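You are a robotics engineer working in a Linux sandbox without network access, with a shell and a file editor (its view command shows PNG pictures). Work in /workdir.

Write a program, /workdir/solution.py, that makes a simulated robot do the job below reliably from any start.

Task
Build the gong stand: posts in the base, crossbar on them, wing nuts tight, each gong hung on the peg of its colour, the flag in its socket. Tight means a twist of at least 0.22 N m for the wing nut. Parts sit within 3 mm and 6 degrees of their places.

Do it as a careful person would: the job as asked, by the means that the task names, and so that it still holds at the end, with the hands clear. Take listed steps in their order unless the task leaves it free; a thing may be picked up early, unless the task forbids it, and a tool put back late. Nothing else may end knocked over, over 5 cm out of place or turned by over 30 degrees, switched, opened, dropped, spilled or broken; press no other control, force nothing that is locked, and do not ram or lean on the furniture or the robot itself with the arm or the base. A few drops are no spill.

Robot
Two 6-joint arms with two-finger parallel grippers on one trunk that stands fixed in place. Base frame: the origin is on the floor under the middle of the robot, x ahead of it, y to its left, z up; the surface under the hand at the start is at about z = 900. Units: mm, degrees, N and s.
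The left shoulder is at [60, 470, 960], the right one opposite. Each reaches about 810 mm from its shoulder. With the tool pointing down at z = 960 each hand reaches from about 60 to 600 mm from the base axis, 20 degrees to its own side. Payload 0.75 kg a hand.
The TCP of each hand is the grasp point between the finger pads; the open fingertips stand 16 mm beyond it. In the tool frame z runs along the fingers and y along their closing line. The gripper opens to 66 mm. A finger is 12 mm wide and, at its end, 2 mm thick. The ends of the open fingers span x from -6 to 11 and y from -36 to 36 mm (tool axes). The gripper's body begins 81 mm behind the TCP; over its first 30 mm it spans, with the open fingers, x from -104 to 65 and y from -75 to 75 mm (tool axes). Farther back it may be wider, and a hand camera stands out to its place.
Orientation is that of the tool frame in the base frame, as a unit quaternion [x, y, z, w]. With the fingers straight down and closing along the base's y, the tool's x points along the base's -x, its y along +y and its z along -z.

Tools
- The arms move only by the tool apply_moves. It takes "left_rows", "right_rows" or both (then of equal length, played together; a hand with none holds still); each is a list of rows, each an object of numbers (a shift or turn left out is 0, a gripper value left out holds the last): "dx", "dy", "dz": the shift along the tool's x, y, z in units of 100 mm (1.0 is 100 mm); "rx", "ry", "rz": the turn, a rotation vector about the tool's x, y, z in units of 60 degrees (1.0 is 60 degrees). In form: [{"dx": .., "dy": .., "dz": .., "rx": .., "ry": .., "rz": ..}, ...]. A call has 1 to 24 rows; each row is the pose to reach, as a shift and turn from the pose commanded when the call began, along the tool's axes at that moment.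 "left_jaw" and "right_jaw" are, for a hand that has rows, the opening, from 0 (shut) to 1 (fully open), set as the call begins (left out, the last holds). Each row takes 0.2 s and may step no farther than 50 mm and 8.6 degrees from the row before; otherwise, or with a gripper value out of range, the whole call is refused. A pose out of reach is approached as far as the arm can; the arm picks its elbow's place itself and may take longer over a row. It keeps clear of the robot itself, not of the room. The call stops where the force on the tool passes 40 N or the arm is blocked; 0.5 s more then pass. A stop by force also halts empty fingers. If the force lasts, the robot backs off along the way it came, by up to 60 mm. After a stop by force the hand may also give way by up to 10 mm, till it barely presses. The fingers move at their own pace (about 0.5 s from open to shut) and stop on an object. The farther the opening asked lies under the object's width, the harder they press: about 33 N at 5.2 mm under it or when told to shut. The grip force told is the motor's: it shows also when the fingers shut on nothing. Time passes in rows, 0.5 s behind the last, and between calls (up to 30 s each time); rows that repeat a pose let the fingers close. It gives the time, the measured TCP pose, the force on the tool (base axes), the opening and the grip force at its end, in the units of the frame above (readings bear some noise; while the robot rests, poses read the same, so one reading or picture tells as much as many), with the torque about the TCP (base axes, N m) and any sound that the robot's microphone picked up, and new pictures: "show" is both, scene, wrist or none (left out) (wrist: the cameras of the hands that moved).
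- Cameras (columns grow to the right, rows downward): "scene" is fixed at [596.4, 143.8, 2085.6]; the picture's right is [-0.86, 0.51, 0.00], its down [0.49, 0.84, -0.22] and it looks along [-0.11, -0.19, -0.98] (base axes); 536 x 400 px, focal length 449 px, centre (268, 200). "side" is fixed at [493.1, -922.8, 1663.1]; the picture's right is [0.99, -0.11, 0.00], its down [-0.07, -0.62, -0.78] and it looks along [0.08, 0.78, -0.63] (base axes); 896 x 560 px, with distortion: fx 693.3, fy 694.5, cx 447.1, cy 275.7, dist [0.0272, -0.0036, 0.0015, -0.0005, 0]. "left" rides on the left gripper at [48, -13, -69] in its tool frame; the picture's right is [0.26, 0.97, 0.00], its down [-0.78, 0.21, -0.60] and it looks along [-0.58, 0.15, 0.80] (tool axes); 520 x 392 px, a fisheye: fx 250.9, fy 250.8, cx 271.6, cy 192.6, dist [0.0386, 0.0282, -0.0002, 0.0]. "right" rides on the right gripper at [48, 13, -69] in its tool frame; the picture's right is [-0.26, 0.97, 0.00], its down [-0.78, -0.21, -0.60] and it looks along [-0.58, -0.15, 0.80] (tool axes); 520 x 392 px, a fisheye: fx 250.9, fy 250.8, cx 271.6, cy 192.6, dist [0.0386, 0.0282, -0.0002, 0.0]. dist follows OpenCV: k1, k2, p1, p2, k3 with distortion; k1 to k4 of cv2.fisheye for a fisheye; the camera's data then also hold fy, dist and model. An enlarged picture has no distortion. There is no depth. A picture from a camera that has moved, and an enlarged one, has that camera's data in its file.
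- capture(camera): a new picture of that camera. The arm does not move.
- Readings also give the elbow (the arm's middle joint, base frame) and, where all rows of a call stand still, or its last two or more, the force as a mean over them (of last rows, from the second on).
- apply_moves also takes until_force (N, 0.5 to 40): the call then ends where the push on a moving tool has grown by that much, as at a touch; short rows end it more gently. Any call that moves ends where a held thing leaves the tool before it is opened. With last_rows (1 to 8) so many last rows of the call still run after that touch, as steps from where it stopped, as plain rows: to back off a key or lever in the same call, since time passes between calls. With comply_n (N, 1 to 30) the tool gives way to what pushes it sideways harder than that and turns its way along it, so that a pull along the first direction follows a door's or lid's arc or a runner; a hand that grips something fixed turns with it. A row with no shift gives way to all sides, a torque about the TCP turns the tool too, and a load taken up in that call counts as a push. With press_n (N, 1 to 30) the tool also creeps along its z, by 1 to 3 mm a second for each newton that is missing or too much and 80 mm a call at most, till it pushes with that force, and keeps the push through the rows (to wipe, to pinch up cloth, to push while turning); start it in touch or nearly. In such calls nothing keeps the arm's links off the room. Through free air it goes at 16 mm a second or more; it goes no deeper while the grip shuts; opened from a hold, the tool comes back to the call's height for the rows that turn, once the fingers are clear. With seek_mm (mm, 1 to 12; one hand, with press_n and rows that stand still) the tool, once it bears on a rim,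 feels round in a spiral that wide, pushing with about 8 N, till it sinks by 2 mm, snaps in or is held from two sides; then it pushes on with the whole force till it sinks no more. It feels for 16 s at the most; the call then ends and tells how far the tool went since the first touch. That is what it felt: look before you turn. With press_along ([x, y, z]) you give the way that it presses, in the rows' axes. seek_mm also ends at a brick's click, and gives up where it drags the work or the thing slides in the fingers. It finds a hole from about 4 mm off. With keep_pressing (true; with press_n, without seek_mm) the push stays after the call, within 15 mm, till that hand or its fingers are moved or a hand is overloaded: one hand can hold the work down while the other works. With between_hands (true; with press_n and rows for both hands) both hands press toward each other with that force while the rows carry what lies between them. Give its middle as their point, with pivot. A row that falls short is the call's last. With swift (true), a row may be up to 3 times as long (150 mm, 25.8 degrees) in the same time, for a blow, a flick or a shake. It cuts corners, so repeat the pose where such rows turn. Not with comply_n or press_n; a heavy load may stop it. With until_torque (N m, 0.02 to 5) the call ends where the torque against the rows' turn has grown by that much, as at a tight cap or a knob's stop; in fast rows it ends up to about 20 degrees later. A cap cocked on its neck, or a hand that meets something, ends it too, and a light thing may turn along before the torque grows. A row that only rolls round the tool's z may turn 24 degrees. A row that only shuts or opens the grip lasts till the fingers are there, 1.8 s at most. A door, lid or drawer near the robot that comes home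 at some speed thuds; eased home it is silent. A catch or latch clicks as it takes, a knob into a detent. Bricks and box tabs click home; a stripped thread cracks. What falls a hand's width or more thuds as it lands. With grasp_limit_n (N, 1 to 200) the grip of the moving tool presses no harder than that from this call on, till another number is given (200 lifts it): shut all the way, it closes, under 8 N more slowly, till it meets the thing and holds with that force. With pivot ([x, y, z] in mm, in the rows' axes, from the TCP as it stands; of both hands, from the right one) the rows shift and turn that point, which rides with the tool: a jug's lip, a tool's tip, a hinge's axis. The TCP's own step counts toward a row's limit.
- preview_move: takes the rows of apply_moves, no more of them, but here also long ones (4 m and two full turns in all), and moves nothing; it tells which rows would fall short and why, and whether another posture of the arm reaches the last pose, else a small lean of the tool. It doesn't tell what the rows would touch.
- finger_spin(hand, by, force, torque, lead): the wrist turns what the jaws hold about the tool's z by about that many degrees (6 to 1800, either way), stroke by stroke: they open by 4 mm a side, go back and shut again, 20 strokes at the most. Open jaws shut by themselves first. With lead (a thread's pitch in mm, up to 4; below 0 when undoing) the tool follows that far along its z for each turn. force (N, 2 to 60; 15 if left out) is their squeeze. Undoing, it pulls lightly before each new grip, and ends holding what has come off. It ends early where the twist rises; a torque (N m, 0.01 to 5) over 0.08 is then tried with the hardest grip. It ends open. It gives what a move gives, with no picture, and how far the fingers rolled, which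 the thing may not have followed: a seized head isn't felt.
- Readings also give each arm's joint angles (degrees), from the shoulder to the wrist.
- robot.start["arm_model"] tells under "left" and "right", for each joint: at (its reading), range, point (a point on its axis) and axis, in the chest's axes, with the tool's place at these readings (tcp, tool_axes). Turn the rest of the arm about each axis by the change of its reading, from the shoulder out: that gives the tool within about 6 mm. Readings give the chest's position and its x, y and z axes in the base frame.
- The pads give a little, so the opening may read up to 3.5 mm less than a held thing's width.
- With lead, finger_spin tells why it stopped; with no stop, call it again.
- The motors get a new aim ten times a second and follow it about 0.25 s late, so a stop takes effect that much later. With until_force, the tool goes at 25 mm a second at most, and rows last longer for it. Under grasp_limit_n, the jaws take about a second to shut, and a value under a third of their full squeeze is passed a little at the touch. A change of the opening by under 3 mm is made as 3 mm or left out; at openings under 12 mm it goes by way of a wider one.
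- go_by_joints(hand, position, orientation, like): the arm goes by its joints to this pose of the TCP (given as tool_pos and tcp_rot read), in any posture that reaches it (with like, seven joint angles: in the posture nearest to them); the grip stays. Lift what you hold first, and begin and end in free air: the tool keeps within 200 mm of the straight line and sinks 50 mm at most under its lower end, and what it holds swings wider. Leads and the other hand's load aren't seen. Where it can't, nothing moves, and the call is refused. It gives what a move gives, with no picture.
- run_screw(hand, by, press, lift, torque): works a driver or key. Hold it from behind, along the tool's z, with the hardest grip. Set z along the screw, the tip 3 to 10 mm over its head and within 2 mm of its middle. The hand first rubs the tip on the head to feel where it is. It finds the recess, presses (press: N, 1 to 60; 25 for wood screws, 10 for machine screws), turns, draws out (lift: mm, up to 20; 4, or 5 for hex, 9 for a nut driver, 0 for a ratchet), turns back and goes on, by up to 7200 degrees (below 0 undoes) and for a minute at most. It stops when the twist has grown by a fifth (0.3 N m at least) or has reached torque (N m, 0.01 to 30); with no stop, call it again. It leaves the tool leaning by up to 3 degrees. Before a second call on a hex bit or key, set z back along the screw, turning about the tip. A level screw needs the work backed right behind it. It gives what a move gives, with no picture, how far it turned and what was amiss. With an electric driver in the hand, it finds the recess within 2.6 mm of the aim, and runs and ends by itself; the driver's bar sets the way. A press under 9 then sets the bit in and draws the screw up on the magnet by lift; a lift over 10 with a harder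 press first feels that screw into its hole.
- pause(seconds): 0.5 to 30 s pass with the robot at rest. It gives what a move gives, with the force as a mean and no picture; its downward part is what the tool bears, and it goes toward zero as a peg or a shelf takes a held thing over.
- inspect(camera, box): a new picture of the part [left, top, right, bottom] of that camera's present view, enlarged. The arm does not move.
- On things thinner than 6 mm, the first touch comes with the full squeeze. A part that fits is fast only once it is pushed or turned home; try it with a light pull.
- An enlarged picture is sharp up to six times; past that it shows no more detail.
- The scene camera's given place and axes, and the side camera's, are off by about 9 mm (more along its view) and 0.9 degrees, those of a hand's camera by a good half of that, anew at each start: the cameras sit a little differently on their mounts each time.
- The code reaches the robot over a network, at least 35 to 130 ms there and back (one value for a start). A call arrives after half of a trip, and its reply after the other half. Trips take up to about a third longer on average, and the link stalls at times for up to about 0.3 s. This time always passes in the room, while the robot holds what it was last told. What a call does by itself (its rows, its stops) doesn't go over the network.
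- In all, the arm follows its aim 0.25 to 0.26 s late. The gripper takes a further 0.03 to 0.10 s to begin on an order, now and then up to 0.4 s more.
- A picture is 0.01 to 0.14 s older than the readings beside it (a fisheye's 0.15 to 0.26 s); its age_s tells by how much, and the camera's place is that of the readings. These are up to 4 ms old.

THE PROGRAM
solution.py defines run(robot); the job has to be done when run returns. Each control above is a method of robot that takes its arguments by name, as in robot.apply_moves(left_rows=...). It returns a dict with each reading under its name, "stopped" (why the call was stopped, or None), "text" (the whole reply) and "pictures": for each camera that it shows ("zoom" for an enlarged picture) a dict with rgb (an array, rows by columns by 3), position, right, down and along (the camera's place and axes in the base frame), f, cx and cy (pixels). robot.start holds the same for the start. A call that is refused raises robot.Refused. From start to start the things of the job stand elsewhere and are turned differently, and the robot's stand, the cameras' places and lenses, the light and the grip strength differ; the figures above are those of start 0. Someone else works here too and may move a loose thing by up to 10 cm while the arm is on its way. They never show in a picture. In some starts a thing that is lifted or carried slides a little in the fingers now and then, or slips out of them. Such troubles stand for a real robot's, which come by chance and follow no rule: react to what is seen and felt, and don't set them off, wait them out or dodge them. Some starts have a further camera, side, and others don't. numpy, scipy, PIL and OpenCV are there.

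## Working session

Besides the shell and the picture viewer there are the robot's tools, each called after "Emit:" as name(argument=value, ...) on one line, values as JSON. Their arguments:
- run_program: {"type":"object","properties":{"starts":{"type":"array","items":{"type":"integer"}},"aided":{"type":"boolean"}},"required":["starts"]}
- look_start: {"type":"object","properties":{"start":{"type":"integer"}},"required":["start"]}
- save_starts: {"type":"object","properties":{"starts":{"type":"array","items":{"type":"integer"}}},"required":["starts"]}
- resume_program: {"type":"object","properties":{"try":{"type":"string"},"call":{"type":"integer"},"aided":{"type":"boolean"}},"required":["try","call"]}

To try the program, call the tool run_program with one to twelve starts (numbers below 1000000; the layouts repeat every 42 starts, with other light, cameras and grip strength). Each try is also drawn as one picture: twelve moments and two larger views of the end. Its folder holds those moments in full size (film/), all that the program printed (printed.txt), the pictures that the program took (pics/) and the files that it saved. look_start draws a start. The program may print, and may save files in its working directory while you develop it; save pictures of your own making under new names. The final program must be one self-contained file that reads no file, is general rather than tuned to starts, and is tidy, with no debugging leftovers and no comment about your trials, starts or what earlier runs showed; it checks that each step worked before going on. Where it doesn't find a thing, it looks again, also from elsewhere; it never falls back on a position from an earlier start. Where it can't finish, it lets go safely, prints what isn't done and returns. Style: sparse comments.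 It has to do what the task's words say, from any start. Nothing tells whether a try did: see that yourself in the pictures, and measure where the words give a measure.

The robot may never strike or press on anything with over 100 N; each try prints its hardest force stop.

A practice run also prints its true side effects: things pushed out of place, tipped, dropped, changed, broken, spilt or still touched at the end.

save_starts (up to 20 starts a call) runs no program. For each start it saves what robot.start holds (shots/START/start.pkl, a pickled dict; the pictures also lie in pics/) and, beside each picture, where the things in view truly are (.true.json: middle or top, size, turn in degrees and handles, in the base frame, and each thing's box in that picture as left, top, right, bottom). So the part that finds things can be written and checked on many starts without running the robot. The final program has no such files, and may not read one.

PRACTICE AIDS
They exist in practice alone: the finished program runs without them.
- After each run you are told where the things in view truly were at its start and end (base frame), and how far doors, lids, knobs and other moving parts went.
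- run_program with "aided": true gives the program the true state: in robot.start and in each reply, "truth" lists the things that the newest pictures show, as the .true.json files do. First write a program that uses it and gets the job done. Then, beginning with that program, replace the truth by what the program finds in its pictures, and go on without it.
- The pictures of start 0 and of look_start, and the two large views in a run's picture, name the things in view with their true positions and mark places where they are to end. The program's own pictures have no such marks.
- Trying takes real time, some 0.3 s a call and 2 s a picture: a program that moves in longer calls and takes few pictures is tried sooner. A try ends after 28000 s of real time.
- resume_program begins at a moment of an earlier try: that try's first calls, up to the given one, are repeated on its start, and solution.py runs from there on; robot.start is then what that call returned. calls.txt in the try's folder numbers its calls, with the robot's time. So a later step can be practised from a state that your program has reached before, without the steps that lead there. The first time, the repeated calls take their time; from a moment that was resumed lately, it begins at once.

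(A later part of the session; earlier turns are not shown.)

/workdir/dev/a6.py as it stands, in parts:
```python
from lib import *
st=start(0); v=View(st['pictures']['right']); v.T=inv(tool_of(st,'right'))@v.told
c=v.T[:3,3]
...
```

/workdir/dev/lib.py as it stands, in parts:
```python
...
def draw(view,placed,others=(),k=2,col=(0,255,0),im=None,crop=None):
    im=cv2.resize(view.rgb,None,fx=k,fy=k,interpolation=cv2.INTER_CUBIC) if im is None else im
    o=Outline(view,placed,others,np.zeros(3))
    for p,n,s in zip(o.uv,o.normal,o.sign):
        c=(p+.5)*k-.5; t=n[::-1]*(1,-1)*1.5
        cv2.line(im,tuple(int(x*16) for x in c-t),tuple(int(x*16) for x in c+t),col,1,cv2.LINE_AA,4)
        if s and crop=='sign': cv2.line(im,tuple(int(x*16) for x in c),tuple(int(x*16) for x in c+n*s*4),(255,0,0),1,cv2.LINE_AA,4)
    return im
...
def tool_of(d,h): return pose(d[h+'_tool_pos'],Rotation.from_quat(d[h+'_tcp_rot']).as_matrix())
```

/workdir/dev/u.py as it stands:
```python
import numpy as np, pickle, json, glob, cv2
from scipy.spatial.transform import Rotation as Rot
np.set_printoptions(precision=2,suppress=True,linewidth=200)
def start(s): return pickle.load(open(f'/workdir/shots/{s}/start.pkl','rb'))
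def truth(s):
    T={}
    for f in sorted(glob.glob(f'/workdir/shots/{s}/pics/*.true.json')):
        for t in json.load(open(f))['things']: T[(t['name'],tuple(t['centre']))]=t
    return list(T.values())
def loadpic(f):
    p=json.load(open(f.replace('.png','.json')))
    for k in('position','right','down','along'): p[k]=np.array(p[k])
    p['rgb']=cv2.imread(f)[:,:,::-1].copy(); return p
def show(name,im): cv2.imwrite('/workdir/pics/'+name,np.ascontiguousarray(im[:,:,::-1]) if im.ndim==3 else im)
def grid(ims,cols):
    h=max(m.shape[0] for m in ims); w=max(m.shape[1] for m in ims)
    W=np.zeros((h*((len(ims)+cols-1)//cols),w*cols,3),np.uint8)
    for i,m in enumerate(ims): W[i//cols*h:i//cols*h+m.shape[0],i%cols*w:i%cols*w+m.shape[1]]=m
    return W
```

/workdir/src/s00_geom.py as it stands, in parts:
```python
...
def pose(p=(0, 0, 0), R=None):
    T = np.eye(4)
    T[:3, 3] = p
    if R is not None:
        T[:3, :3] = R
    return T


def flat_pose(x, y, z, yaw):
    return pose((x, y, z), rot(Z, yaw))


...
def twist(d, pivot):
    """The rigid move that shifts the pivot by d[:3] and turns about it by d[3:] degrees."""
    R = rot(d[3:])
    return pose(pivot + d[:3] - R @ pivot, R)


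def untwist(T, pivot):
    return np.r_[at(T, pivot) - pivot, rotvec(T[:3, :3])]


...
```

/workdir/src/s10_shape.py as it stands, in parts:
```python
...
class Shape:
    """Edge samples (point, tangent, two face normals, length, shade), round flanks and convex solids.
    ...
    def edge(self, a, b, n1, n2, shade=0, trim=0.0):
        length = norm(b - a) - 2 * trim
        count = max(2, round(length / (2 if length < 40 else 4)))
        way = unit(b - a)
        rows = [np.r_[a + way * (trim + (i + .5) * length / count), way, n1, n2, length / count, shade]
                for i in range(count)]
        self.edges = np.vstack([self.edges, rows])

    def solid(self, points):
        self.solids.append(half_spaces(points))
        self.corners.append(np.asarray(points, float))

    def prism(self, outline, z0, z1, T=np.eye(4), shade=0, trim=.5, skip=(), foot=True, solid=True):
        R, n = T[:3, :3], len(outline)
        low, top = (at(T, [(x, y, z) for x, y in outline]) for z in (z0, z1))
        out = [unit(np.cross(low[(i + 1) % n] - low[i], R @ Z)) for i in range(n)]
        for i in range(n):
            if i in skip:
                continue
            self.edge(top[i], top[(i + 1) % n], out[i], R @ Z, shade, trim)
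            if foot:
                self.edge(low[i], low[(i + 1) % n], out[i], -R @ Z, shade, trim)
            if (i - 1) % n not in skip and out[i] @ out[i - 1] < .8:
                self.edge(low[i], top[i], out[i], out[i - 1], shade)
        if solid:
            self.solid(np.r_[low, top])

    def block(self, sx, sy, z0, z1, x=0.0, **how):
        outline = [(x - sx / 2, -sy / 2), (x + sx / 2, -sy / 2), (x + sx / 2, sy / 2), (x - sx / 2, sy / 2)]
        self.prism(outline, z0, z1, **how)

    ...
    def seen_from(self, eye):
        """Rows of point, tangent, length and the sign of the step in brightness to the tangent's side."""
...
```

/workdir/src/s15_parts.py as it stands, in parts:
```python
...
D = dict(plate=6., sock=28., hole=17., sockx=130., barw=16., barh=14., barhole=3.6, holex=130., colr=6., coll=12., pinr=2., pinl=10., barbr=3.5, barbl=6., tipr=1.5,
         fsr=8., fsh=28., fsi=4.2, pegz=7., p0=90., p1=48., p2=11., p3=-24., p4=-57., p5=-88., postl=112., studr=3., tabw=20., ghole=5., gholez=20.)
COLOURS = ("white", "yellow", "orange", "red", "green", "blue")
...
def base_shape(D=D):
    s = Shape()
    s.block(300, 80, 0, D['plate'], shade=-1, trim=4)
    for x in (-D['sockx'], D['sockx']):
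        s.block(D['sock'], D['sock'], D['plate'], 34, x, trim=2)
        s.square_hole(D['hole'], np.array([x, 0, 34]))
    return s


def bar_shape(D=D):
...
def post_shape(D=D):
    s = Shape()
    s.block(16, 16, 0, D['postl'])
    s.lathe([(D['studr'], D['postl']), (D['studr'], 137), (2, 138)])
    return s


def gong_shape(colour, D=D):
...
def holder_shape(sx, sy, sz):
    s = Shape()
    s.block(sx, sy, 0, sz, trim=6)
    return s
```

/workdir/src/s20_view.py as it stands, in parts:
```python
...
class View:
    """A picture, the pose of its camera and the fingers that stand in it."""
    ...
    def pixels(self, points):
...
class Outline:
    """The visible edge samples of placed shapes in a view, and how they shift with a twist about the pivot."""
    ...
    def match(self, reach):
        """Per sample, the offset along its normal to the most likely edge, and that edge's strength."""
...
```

View /workdir/pics/a.png

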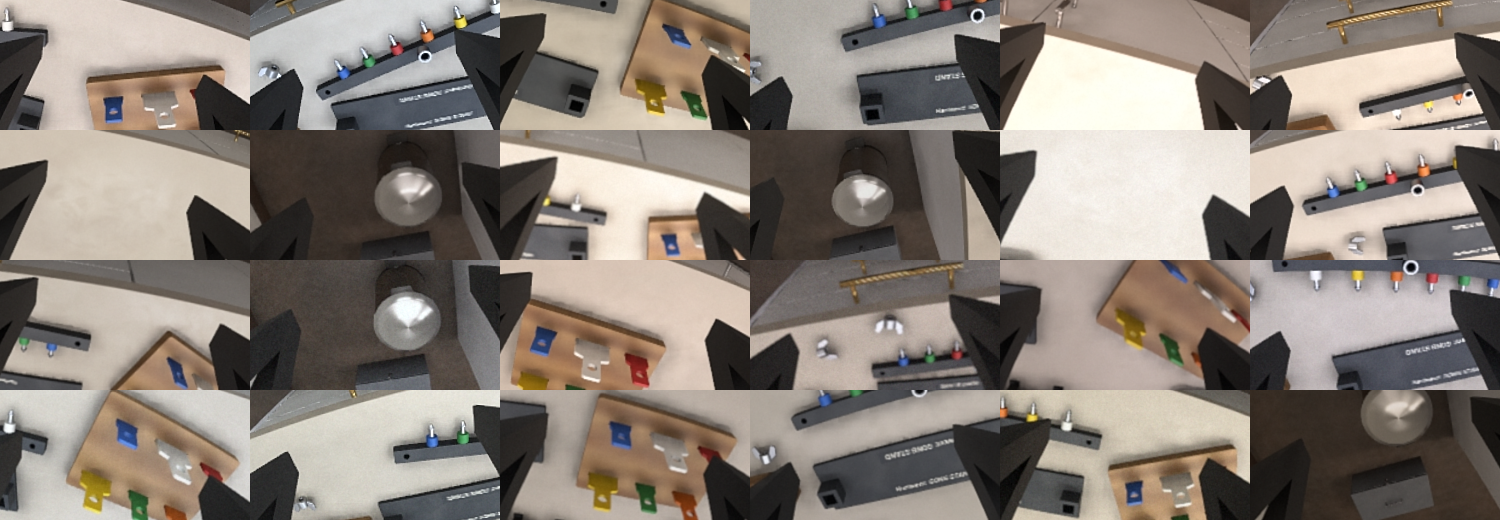

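```bash
cd /workdir/dev; cat > bundle.py <<'EOF'
from lib import *
def pts(view,placed):
    eye=view.T[:3,3]
    return np.vstack([at(T,s.seen_from(at(inv(T),eye))[:,:3]) for s,T in placed])
def bundle(views,build,x,sig,vsig,pivots,reaches=(5,4,3,2.5,2,2),verbose=True,T0=None,sel=None):
    """views[i].T refined (prior vsig about T0); build(x)-> list of placed lists per view"""
    T0=T0 or [v.T.copy() for v in views]; x=np.array(x,float); x0=x.copy(); sig=np.array(sig,float); n=len(x)
    for reach in reaches:
        B=build(x); Bs=[build(x+1e-3*np.eye(n)[k]) for k in range(n)]
        data=[]
        for i,v in enumerate(views):
            o=Outline(v,B[i],(),pivots[i])
            if len(o.uv)<10: data.append(None); continue
            off,st=o.match(reach); Jx=np.zeros((len(off),n))
            for k in range(n):
                P=pts(v,Bs[k][i])
                if len(P)==len(o.keep):
                    c=((v.pixels(P[o.keep])-o.uv)*o.normal).sum(1)/1e-3
                    if np.abs(c).max()<3e3: Jx[:,k]=c
            Jv=np.einsum('ni,nij->nj',o.normal,o.jac)
            data.append([off,st*o.weight,Jx,Jv,np.zeros(6),untwist(T0[i]@inv(v.T),pivots[i]),o])
        dx=np.zeros(n)
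        for it in range(4):
            H=np.diag(1/sig**2); g=-(x-x0)/sig**2; keep=[]
            for d in data:
                if d is None: continue
                off,w,Jx,Jv,dv,cur,o=d; r=off-Jx@dx-Jv@dv; t=w/(1+(r/(.4*reach))**2)**2
                Pv=np.diag(1/np.square(vsig)); A=np.linalg.inv((Jv.T*t)@Jv+Pv); Bm=(Jx.T*t)@Jv; gv=(Jv.T*t)@off-Pv@cur
                H+=(Jx.T*t)@Jx-Bm@A@Bm.T; g=g+(Jx.T*t)@off-Bm@A@gv; keep.append((d,A,Bm,gv))
            dx=np.linalg.solve(H,g)
            for d,A,Bm,gv in keep: d[4]=A@(gv-Bm.T@dx)
        x+=dx; q=[]
        for i,d in enumerate(data):
            if d is None: q.append(0); continue
            views[i].T=inv(twist(d[4],pivots[i]))@views[i].T
            r=d[0]-d[2]@dx-d[3]@d[4]; q.append((d[1]*np.exp(-.5*(r/.9)**2)).sum()/d[6].weight.sum())
        if verbose: print('reach',reach,'q',round(np.mean(q),3))
    return x,np.sqrt(np.diag(np.linalg.inv(H))),np.array(q)
EOF
cat > a7.py <<'EOF'
from bundle import *
names='xa xb xc tc xe te t0 xg tg zb'.split()
x=[5.5,-4.5,-14,0,20,20,1.5,0,0,16]; sig=[3,3,5,2,8,8,1,.01,.01,1]
def finger(x,side):
    xa,xb,xc,tc,xe,te,t0,xg,tg,zb=x; s=Shape(); P=lambda *p: np.array(p)*(1,side,1)
    s.edge(P(xa,0,16),P(xb,0,zb),P(0,-1,0),P(0,0,1),-1,.7)
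    s.edge(P(xb,0,zb),P(xc,tc,-48),P(0,-1,0),P(-1,0,0),-1,1)
    s.edge(P(xa,t0,16),P(xe,te,-25),P(1,-.5,0),P(0,1,.5),-1,1)
    return s
views=[];W=[];tag=[]
for s in range(30):
    st=start(s)
    for h in('left','right'):
        v=View(st['pictures'][h]); v.T=inv(tool_of(st,h))@v.told; views.append(v); W.append(66); tag.append((s,h))
def build(x):
    f={k:finger(x,k) for k in(-1,1)}
    return [[(f[k],pose((0,k*w/2,0))) for k in(-1,1)] for w in W]
T0=[v.T.copy() for v in views]
for rnd in range(3):
    B=build(x); Q=[]
    for v,b,T in zip(views,B,T0):
        v.T=T; f=Fit([v],b,[4,4,4,.6,.6,.6] if rnd else [4,4,4,2,2,2],T[:3,3]); v.T=inv(f.move)@T; v.maps={}; Q.append(f.quality)
    good=[i for i in range(len(views)) if Q[i]>np.percentile(Q,25)]
    x,sd,q=bundle([views[i] for i in good],lambda x:[build(x)[0]]*len(good),x,sig,[3.5,3.5,3.5,.4,.4,.4],[T0[i][:3,3] for i in good],T0=[T0[i] for i in good],verbose=False,reaches=(12,8,5,4,3,2))
    print(dict(zip(names,x.round(2))),sd,q.mean())
d=np.array([untwist(views[i].T@inv(T0[i]),T0[i][:3,3]) for i in good]); print(d.mean(0),d.std(0)); print(d[:6],[tag[i] for i in good[:6]])
B=build(x)
show('a.png',grid([draw(views[i],B[i],k=1,crop='sign') for i in good[:6]],3))
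EOF
python3 a7.py
```

```text
{'xa': np.float64(9.49), 'xb': np.float64(-0.29), 'xc': np.float64(-22.61), 'tc': np.float64(5.99), 'xe': np.float64(17.91), 'te': np.float64(19.39), 't0': np.float64(2.18), 'xg': np.float64(0.0), 'tg': np.float64(0.0), 'zb': np.float64(15.94)} [0.53 0.51 0.65 0.22 0.54 0.69 0.52 0.01 0.01 0.23] 0.9207879704095294
{'xa': np.float64(9.57), 'xb': np.float64(-0.12), 'xc': np.float64(-22.65), 'tc': np.float64(6.1), 'xe': np.float64(17.99), 'te': np.float64(19.79), 't0': np.float64(2.52), 'xg': np.float64(0.0), 'tg': np.float64(0.0), 'zb': np.float64(16.03)} [0.53 0.51 0.65 0.22 0.55 0.7  0.53 0.01 0.01 0.24] 0.9284665647558624
{'xa': np.float64(9.38), 'xb': np.float64(-0.29), 'xc': np.float64(-22.87), 'tc': np.float64(6.13), 'xe': np.float64(17.8), 'te': np.float64(19.85), 't0': np.float64(2.58), 'xg': np.float64(0.0), 'tg': np.float64(0.0), 'zb': np.float64(16.05)} [0.53 0.51 0.65 0.22 0.55 0.7  0.52 0.01 0.01 0.24] 0.9288842032253364
[ 0.02 -0.85  0.25 -0.01  0.    0.03] [4.52 3.05 5.63 0.26 0.19 0.27]
[[ 4.99 -1.26  0.01  0.15  0.14 -0.26]
 [ 4.65 -1.24 -2.17 -0.11 -0.05  0.07]
 [-2.53 -0.39 -0.85  0.29 -0.3   0.36]
 [ 1.84  1.3   5.56 -0.01  0.34  0.25]
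 [ 1.46 -0.57 -3.39  0.05 -0.01  0.13]
 [ 1.79  0.49  5.87 -0.05 -0.04  0.07]] [(0, 'left'), (0, 'right'), (1, 'left'), (1, 'right'), (2, 'left'), (2, 'right')]
```

View /workdir/pics/a.png

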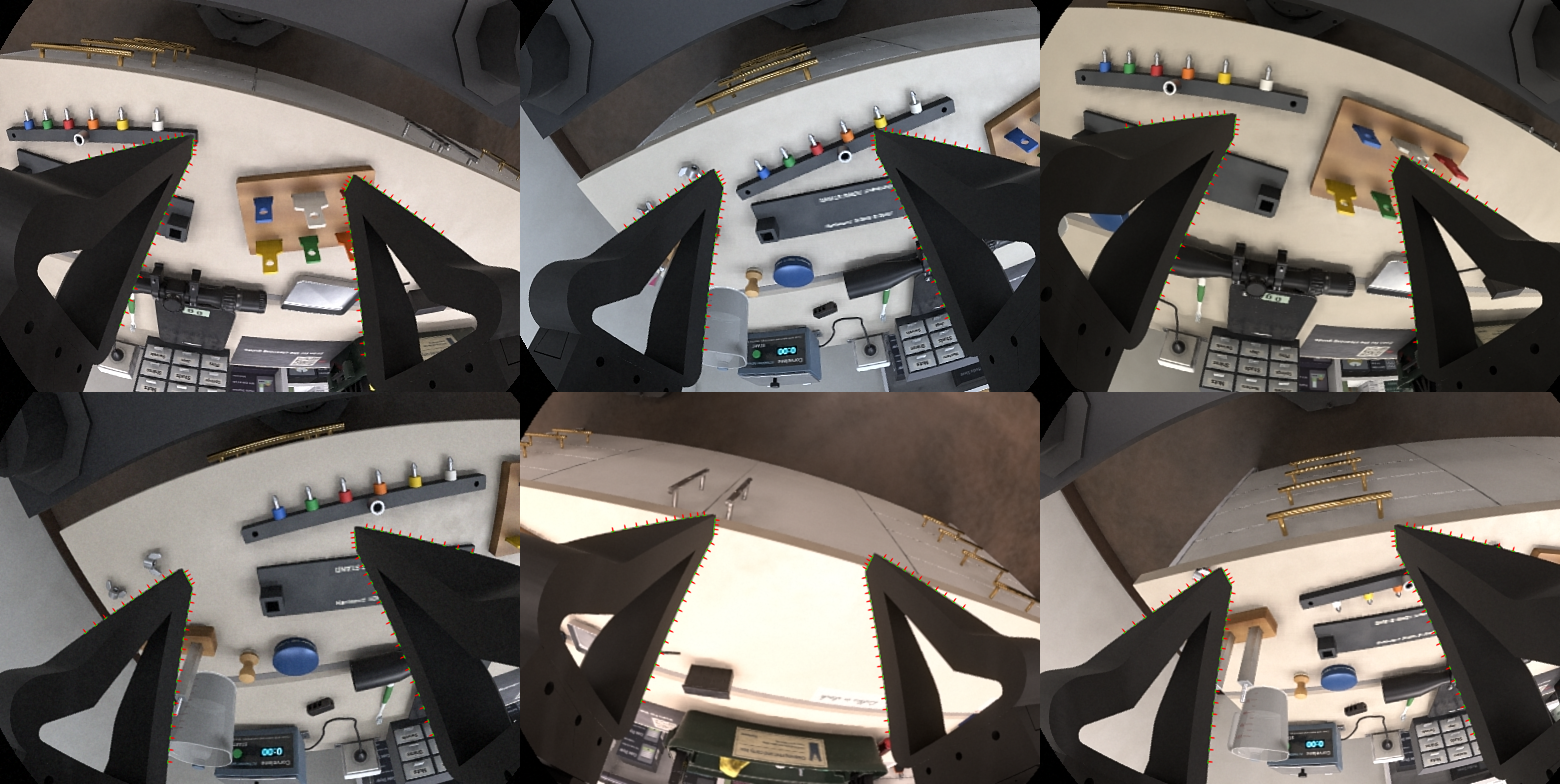

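```bash
cd /workdir/dev; cat >> ../src/s15_parts.py <<'EOF'
def finger_shape(side):
    s, flip = Shape(), np.array([1, side, 1])
    s.edge(flip * (9.4, 0, 16), flip * (-.3, 0, 16), -side * Y, Z, -1, .7)
    s.edge(flip * (-.3, 0, 16), flip * (-22.9, 6.1, -48), -side * Y, -X, -1, 1)
    s.edge(flip * (9.4, 2.6, 16), flip * (17.8, 19.85, -25), flip * (1, -.5, 0), flip * (0, 1, .5), -1, 1)
    s.solid(flip * [(9.4, 0, 16), (-.3, 0, 16), (9.4, 2.6, 16), (-.3, 2.6, 16), (21, 26, -40), (21, 5, -40),
                    (-27, 7, -60), (-27, 33, -60)])
    s.solid(flip * [(21, 5, -37), (21, 28, -37), (31, 5, -43), (31, 30, -43), (35, 6, -58), (35, 33, -58),
                    (-27, 7, -60), (-27, 33, -60), (-27, 7, -81), (-27, 33, -81), (35, 7, -81), (35, 33, -81)])
    return s


FINGERS = {side: finger_shape(side) for side in (-1, 1)}


def fingers_at(T, width):
    return [(shape, T @ pose((0, side * width / 2, 0))) for side, shape in FINGERS.items()]


EOF
python3 - <<'EOF'
import re
s=open('/workdir/src/s15_parts.py').read()
s=s.replace("p0=90., p1=48., p2=11., p3=-24., p4=-57., p5=-88.","p0=100., p1=60., p2=20., p3=-20., p4=-60., p5=-100.").replace("s.block(sx, sy, 0, sz, trim=6)","s.block(sx, sy, 0, sz, trim=6, sharp=False)").replace("shade=-1, trim=4)","shade=-1, trim=4, sharp=False)")
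open('/workdir/src/s15_parts.py','w').write(s)
s=open('/workdir/src/s10_shape.py').read()
s=s.replace("skip=(), foot=True, solid=True)","skip=(), sharp=True, solid=True)").replace("""            if foot:
                self.edge(low[i], low[(i + 1) % n], out[i], -R @ Z, shade, trim)
            if (i - 1)""","""            self.edge(low[i], low[(i + 1) % n], out[i], -R @ Z, shade, trim)
            if sharp and (i - 1)""")
open('/workdir/src/s10_shape.py','w').write(s)
EOF
cat > a8.py <<'EOF'
from bundle import *
L=pickle.load(open('/workdir/runs/007_start0/log.pkl','rb'))
st=start(0); M={}
for h in('left','right'):
    v=View(st['pictures'][h]); v.T=T=inv(tool_of(st,h))@v.told
    f=Fit([v],fingers_at(np.eye(4),66),[5,4,6,.3,.3,.3],T[:3,3]); M[h]=inv(f.move)@T; print(h,f.d,f.quality)
T={t['name']:t for t in truth(0)}
def fp(n,z=900): t=T[n]; return flat_pose(*t['centre'][:2],z,t['yaw'])
placed=[(base_shape(),fp('gong stand base')),(bar_shape(),fp('crossbar')@pose((0,14,0))),(holder_shape(180,130,16),fp('slotted gong holder')),(holder_shape(150,45,24),fp('post holder'))]
placed+=[(gong_shape(c),fp(c+' gong',905)) for c in COLOURS]
placed+=[(post_shape(),flat_pose(*t['centre'][:2],905,t['yaw'])) for t in truth(0) if t['name']=='square post']
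out=[];ims=[]
for d in L:
    for c,b,p in d.get('pics',[]):
        if d['tag']=='jaw': continue
        h=d['hand']; v=View(p)
        if c==h: v.T=tool_of(d,h)@M[h]; v.screens=fingers_at(tool_of(d,h),66)
        if c==h and b is not None: v.T=out[-1]['T']; sp=[.5,.5,.5,.2,.2,.2]
        else: sp=[8,8,8,2,2,2] if c==h else [6,6,6,.6,.6,.6]
        if c==h: v.screens=fingers_at(v.T@inv(M[h]),66)
        for it in range(2):
            f=Fit([v],placed,sp,v.T[:3,3]); v.T=inv(f.move)@v.T; sp=np.array(sp)/3
            if c==h: v.screens=fingers_at(v.T@inv(M[h]),66)
        out.append(dict(d={k:x for k,x in d.items() if k not in('pics','truth')},cam=c,box=b,p=p,T=v.T,q=f.quality))
        if len(out) in(9,10,12,13,80,81): ims.append(draw(v,placed,k=1.25))
print(np.array([o['q'] for o in out]))
pickle.dump((out,M),open('cal0.pkl','wb'))
show('a.png',grid(ims,3))
EOF
time python3 a8.py
```

```text
left [-5.02  1.17 -0.08 -0.17 -0.12  0.23] 0.9219975652350596
right [-4.6   1.26  2.17  0.11  0.01 -0.06] 0.9635699121993426
[0.62 0.59 0.67 0.7  0.49 0.49 0.56 0.63 0.68 0.69 0.65 0.63 0.36 0.58 0.59 0.65 0.62 0.37 0.68 0.66 0.64 0.67 0.44 0.64 0.63 0.62 0.56 0.38 0.59 0.61 0.59 0.65 0.62 0.57 0.61 0.63 0.65 0.63 0.63
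 0.65 0.62 0.78 0.67 0.67 0.68 0.64 0.39 0.67 0.67 0.65 0.72 0.52 0.67 0.67 0.66 0.65 0.7  0.71 0.71 0.69 0.6  0.4  0.63 0.63 0.64 0.47 0.7  0.69 0.68 0.67 0.49 0.68 0.69 0.65 0.65 0.51 0.65 0.71
 0.66 0.58 0.72 0.7  0.61 0.6  0.66 0.66 0.66 0.59 0.45 0.59 0.59 0.71 0.71 0.55 0.69 0.7  0.68 0.68 0.5  0.73 0.66 0.69 0.55 0.6  0.61 0.7  0.61 0.58 0.62 0.63 0.66 0.71 0.44 0.71 0.71 0.67 0.62
 0.47 0.67 0.68 0.68 0.63 0.42]
real	2m4.268s
user	2m36.597s
sys	0m2.078s
```

View /workdir/pics/a.png

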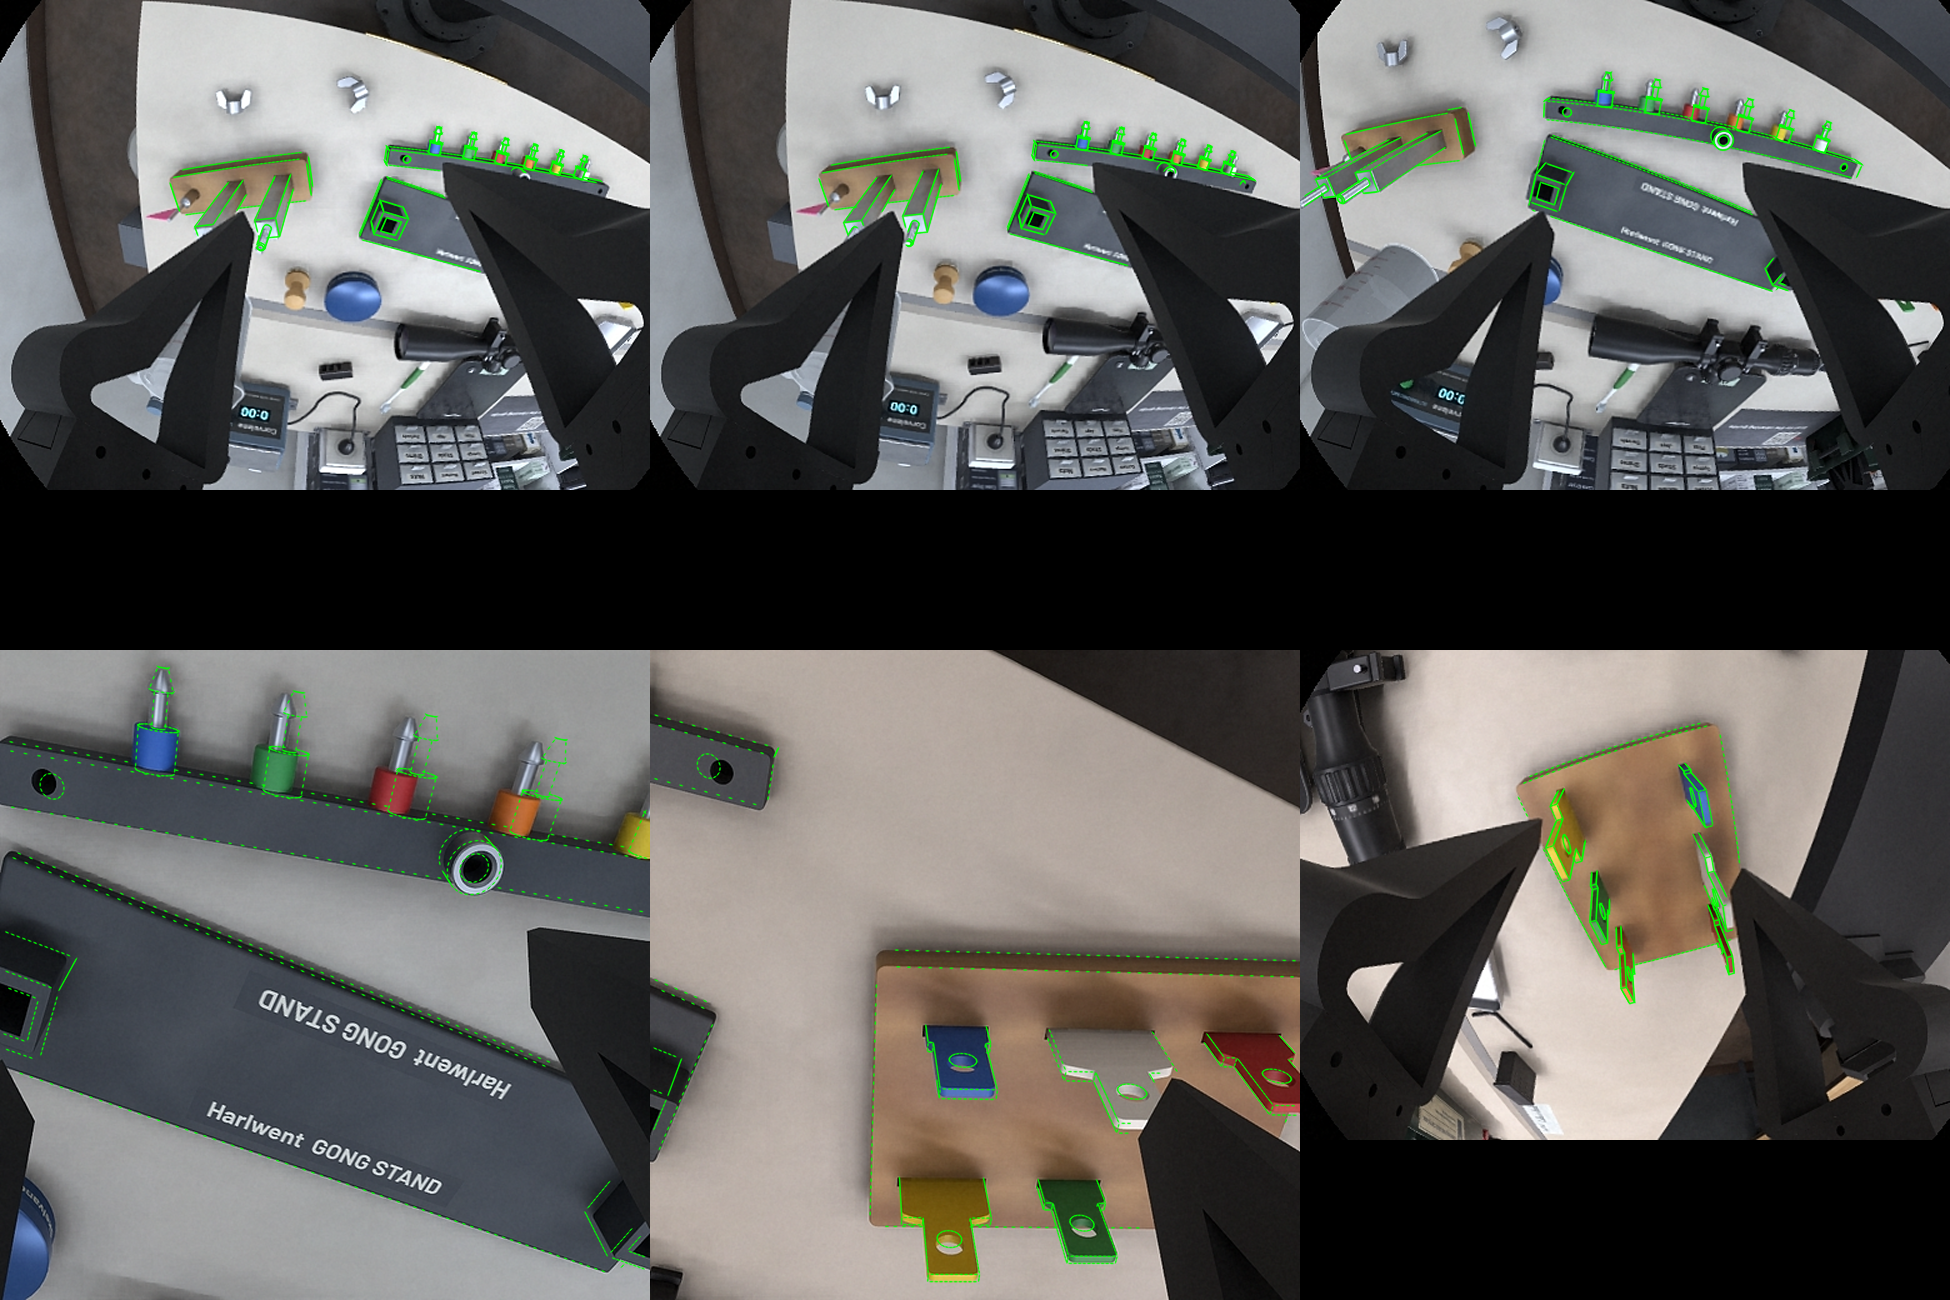

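```bash
cd /workdir/dev; cat > a9.py <<'EOF'
from bundle import *
import functools
out,M=pickle.load(open('cal0.pkl','rb'))
T={t['name']:t for t in truth(0)}
def fp(n,z=900): t=T[n]; return flat_pose(*t['centre'][:2],z,t['yaw'])
D0=dict(D); D0.update(p0=99,p1=54,p2=13,p3=-26,p4=-63,p5=-100,sockx=132,holex=132,gholez=19)
names=list(D0)
poses=[fp('gong stand base'),fp('crossbar')@pose((0,14,0)),fp('slotted gong holder'),fp('post holder')]+[fp(c+' gong',905) for c in COLOURS]+[flat_pose(*t['centre'][:2],905,t['yaw']) for t in truth(0) if t['name']=='square post']
grp=dict(base='plate sock hole sockx'.split(),post='postl studr'.split(),gong='tabw ghole gholez'.split())
grp['bar']=[n for n in names if not any(n in g for g in grp.values())]
@functools.lru_cache(None)
def mk(kind,vals,c=None):
    d=dict(D0); d.update(zip(grp[kind],vals))
    return dict(base=base_shape,post=post_shape,bar=bar_shape,gong=lambda d:gong_shape(c,d))[kind](d)
HS=[holder_shape(180,130,16),holder_shape(150,45,24)]
sel=[o for i,o in enumerate(out) if o['box'] is not None or o['d']['tag']=='calp' and i%2==0]
views=[]
for o in sel:
    v=View(o['p'],o['T'])
    if o['cam'] in M: v.screens=fingers_at(v.T@inv(M[o['cam']]),66)
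    views.append(v)
def build(x):
    d=dict(zip(names,x)); g=lambda k:tuple(d[n] for n in grp[k])
    sh=[mk('base',g('base')),mk('bar',g('bar'))]+HS+[mk('gong',g('gong'),c) for c in COLOURS]+[mk('post',g('post'))]*2
    y=x[len(names):].reshape(-1,3)
    return [[(s,P@flat_pose(a[0],a[1],0,a[2])) for s,P,a in zip(sh,poses,y)]]*len(views)
x=list(D0.values())+[0]*36; sig=[2]*len(names)+[.4]*36
x,sd,q=bundle(views,build,x,sig,[5,5,5,1,1,1],[v.T[:3,3] for v in views],reaches=(7,5,4,3,2.5,2,2))
print({n:(float(a.round(2)),float(b.round(2))) for n,a,b in zip(names,x,sd)}); print(x[len(names):].reshape(-1,3))
B=build(x)[0]
pickle.dump((dict(zip(names,x)),[T for s,T in B]),open('dims0.pkl','wb'))
idx=[i for i,o in enumerate(sel) if o['box'] is not None and o['cam'] in M]
show('a.png',grid([draw(views[i],B,k=1.25) for i in idx[::4]],3))
EOF
time python3 a9.py
```

```text
reach 7 q 0.673
reach 5 q 0.736
reach 4 q 0.766
reach 3 q 0.786
reach 2.5 q 0.794
reach 2 q 0.797
reach 2 q 0.798
{'plate': (7.28, 0.04), 'sock': (27.4, 0.03), 'hole': (16.68, 0.04), 'sockx': (135.39, 0.03), 'barw': (17.84, 0.02), 'barh': (13.49, 0.05), 'barhole': (3.64, 0.03), 'holex': (135.31, 0.05), 'colr': (6.59, 0.02), 'coll': (10.98, 0.02), 'pinr': (1.22, 0.02), 'pinl': (10.1, 0.06), 'barbr': (1.23, 0.08), 'barbl': (5.26, 0.13), 'tipr': (0.31, 0.08), 'fsr': (7.81, 0.03), 'fsh': (26.87, 0.08), 'fsi': (4.39, 0.05), 'pegz': (6.88, 0.06), 'p0': (102.31, 0.06), 'p1': (55.2, 0.06), 'p2': (12.1, 0.05), 'p3': (-27.96, 0.05), 'p4': (-66.02, 0.05), 'p5': (-103.12, 0.06), 'postl': (111.59, 0.08), 'studr': (2.97, 0.02), 'tabw': (19.69, 0.04), 'ghole': (5.71, 0.03), 'gholez': (16.83, 0.05)}
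[[-0.01  0.71 -0.48]
 [ 0.06 -0.81 -0.38]
 [-0.43  0.33 -0.41]
 [ 0.91  0.19  0.07]
 [-0.29 -0.52 -0.4 ]
 [-0.38  0.45 -0.54]
 [-0.2   0.44 -0.62]
 [-0.44  0.14 -0.66]
 [-0.9   0.16 -0.63]
 [-0.69  0.12 -0.34]
 [ 0.73 -0.22  0.08]
 [ 1.23 -0.02 -0.  ]]
real	2m36.218s
user	2m36.484s
sys	0m0.589s
```

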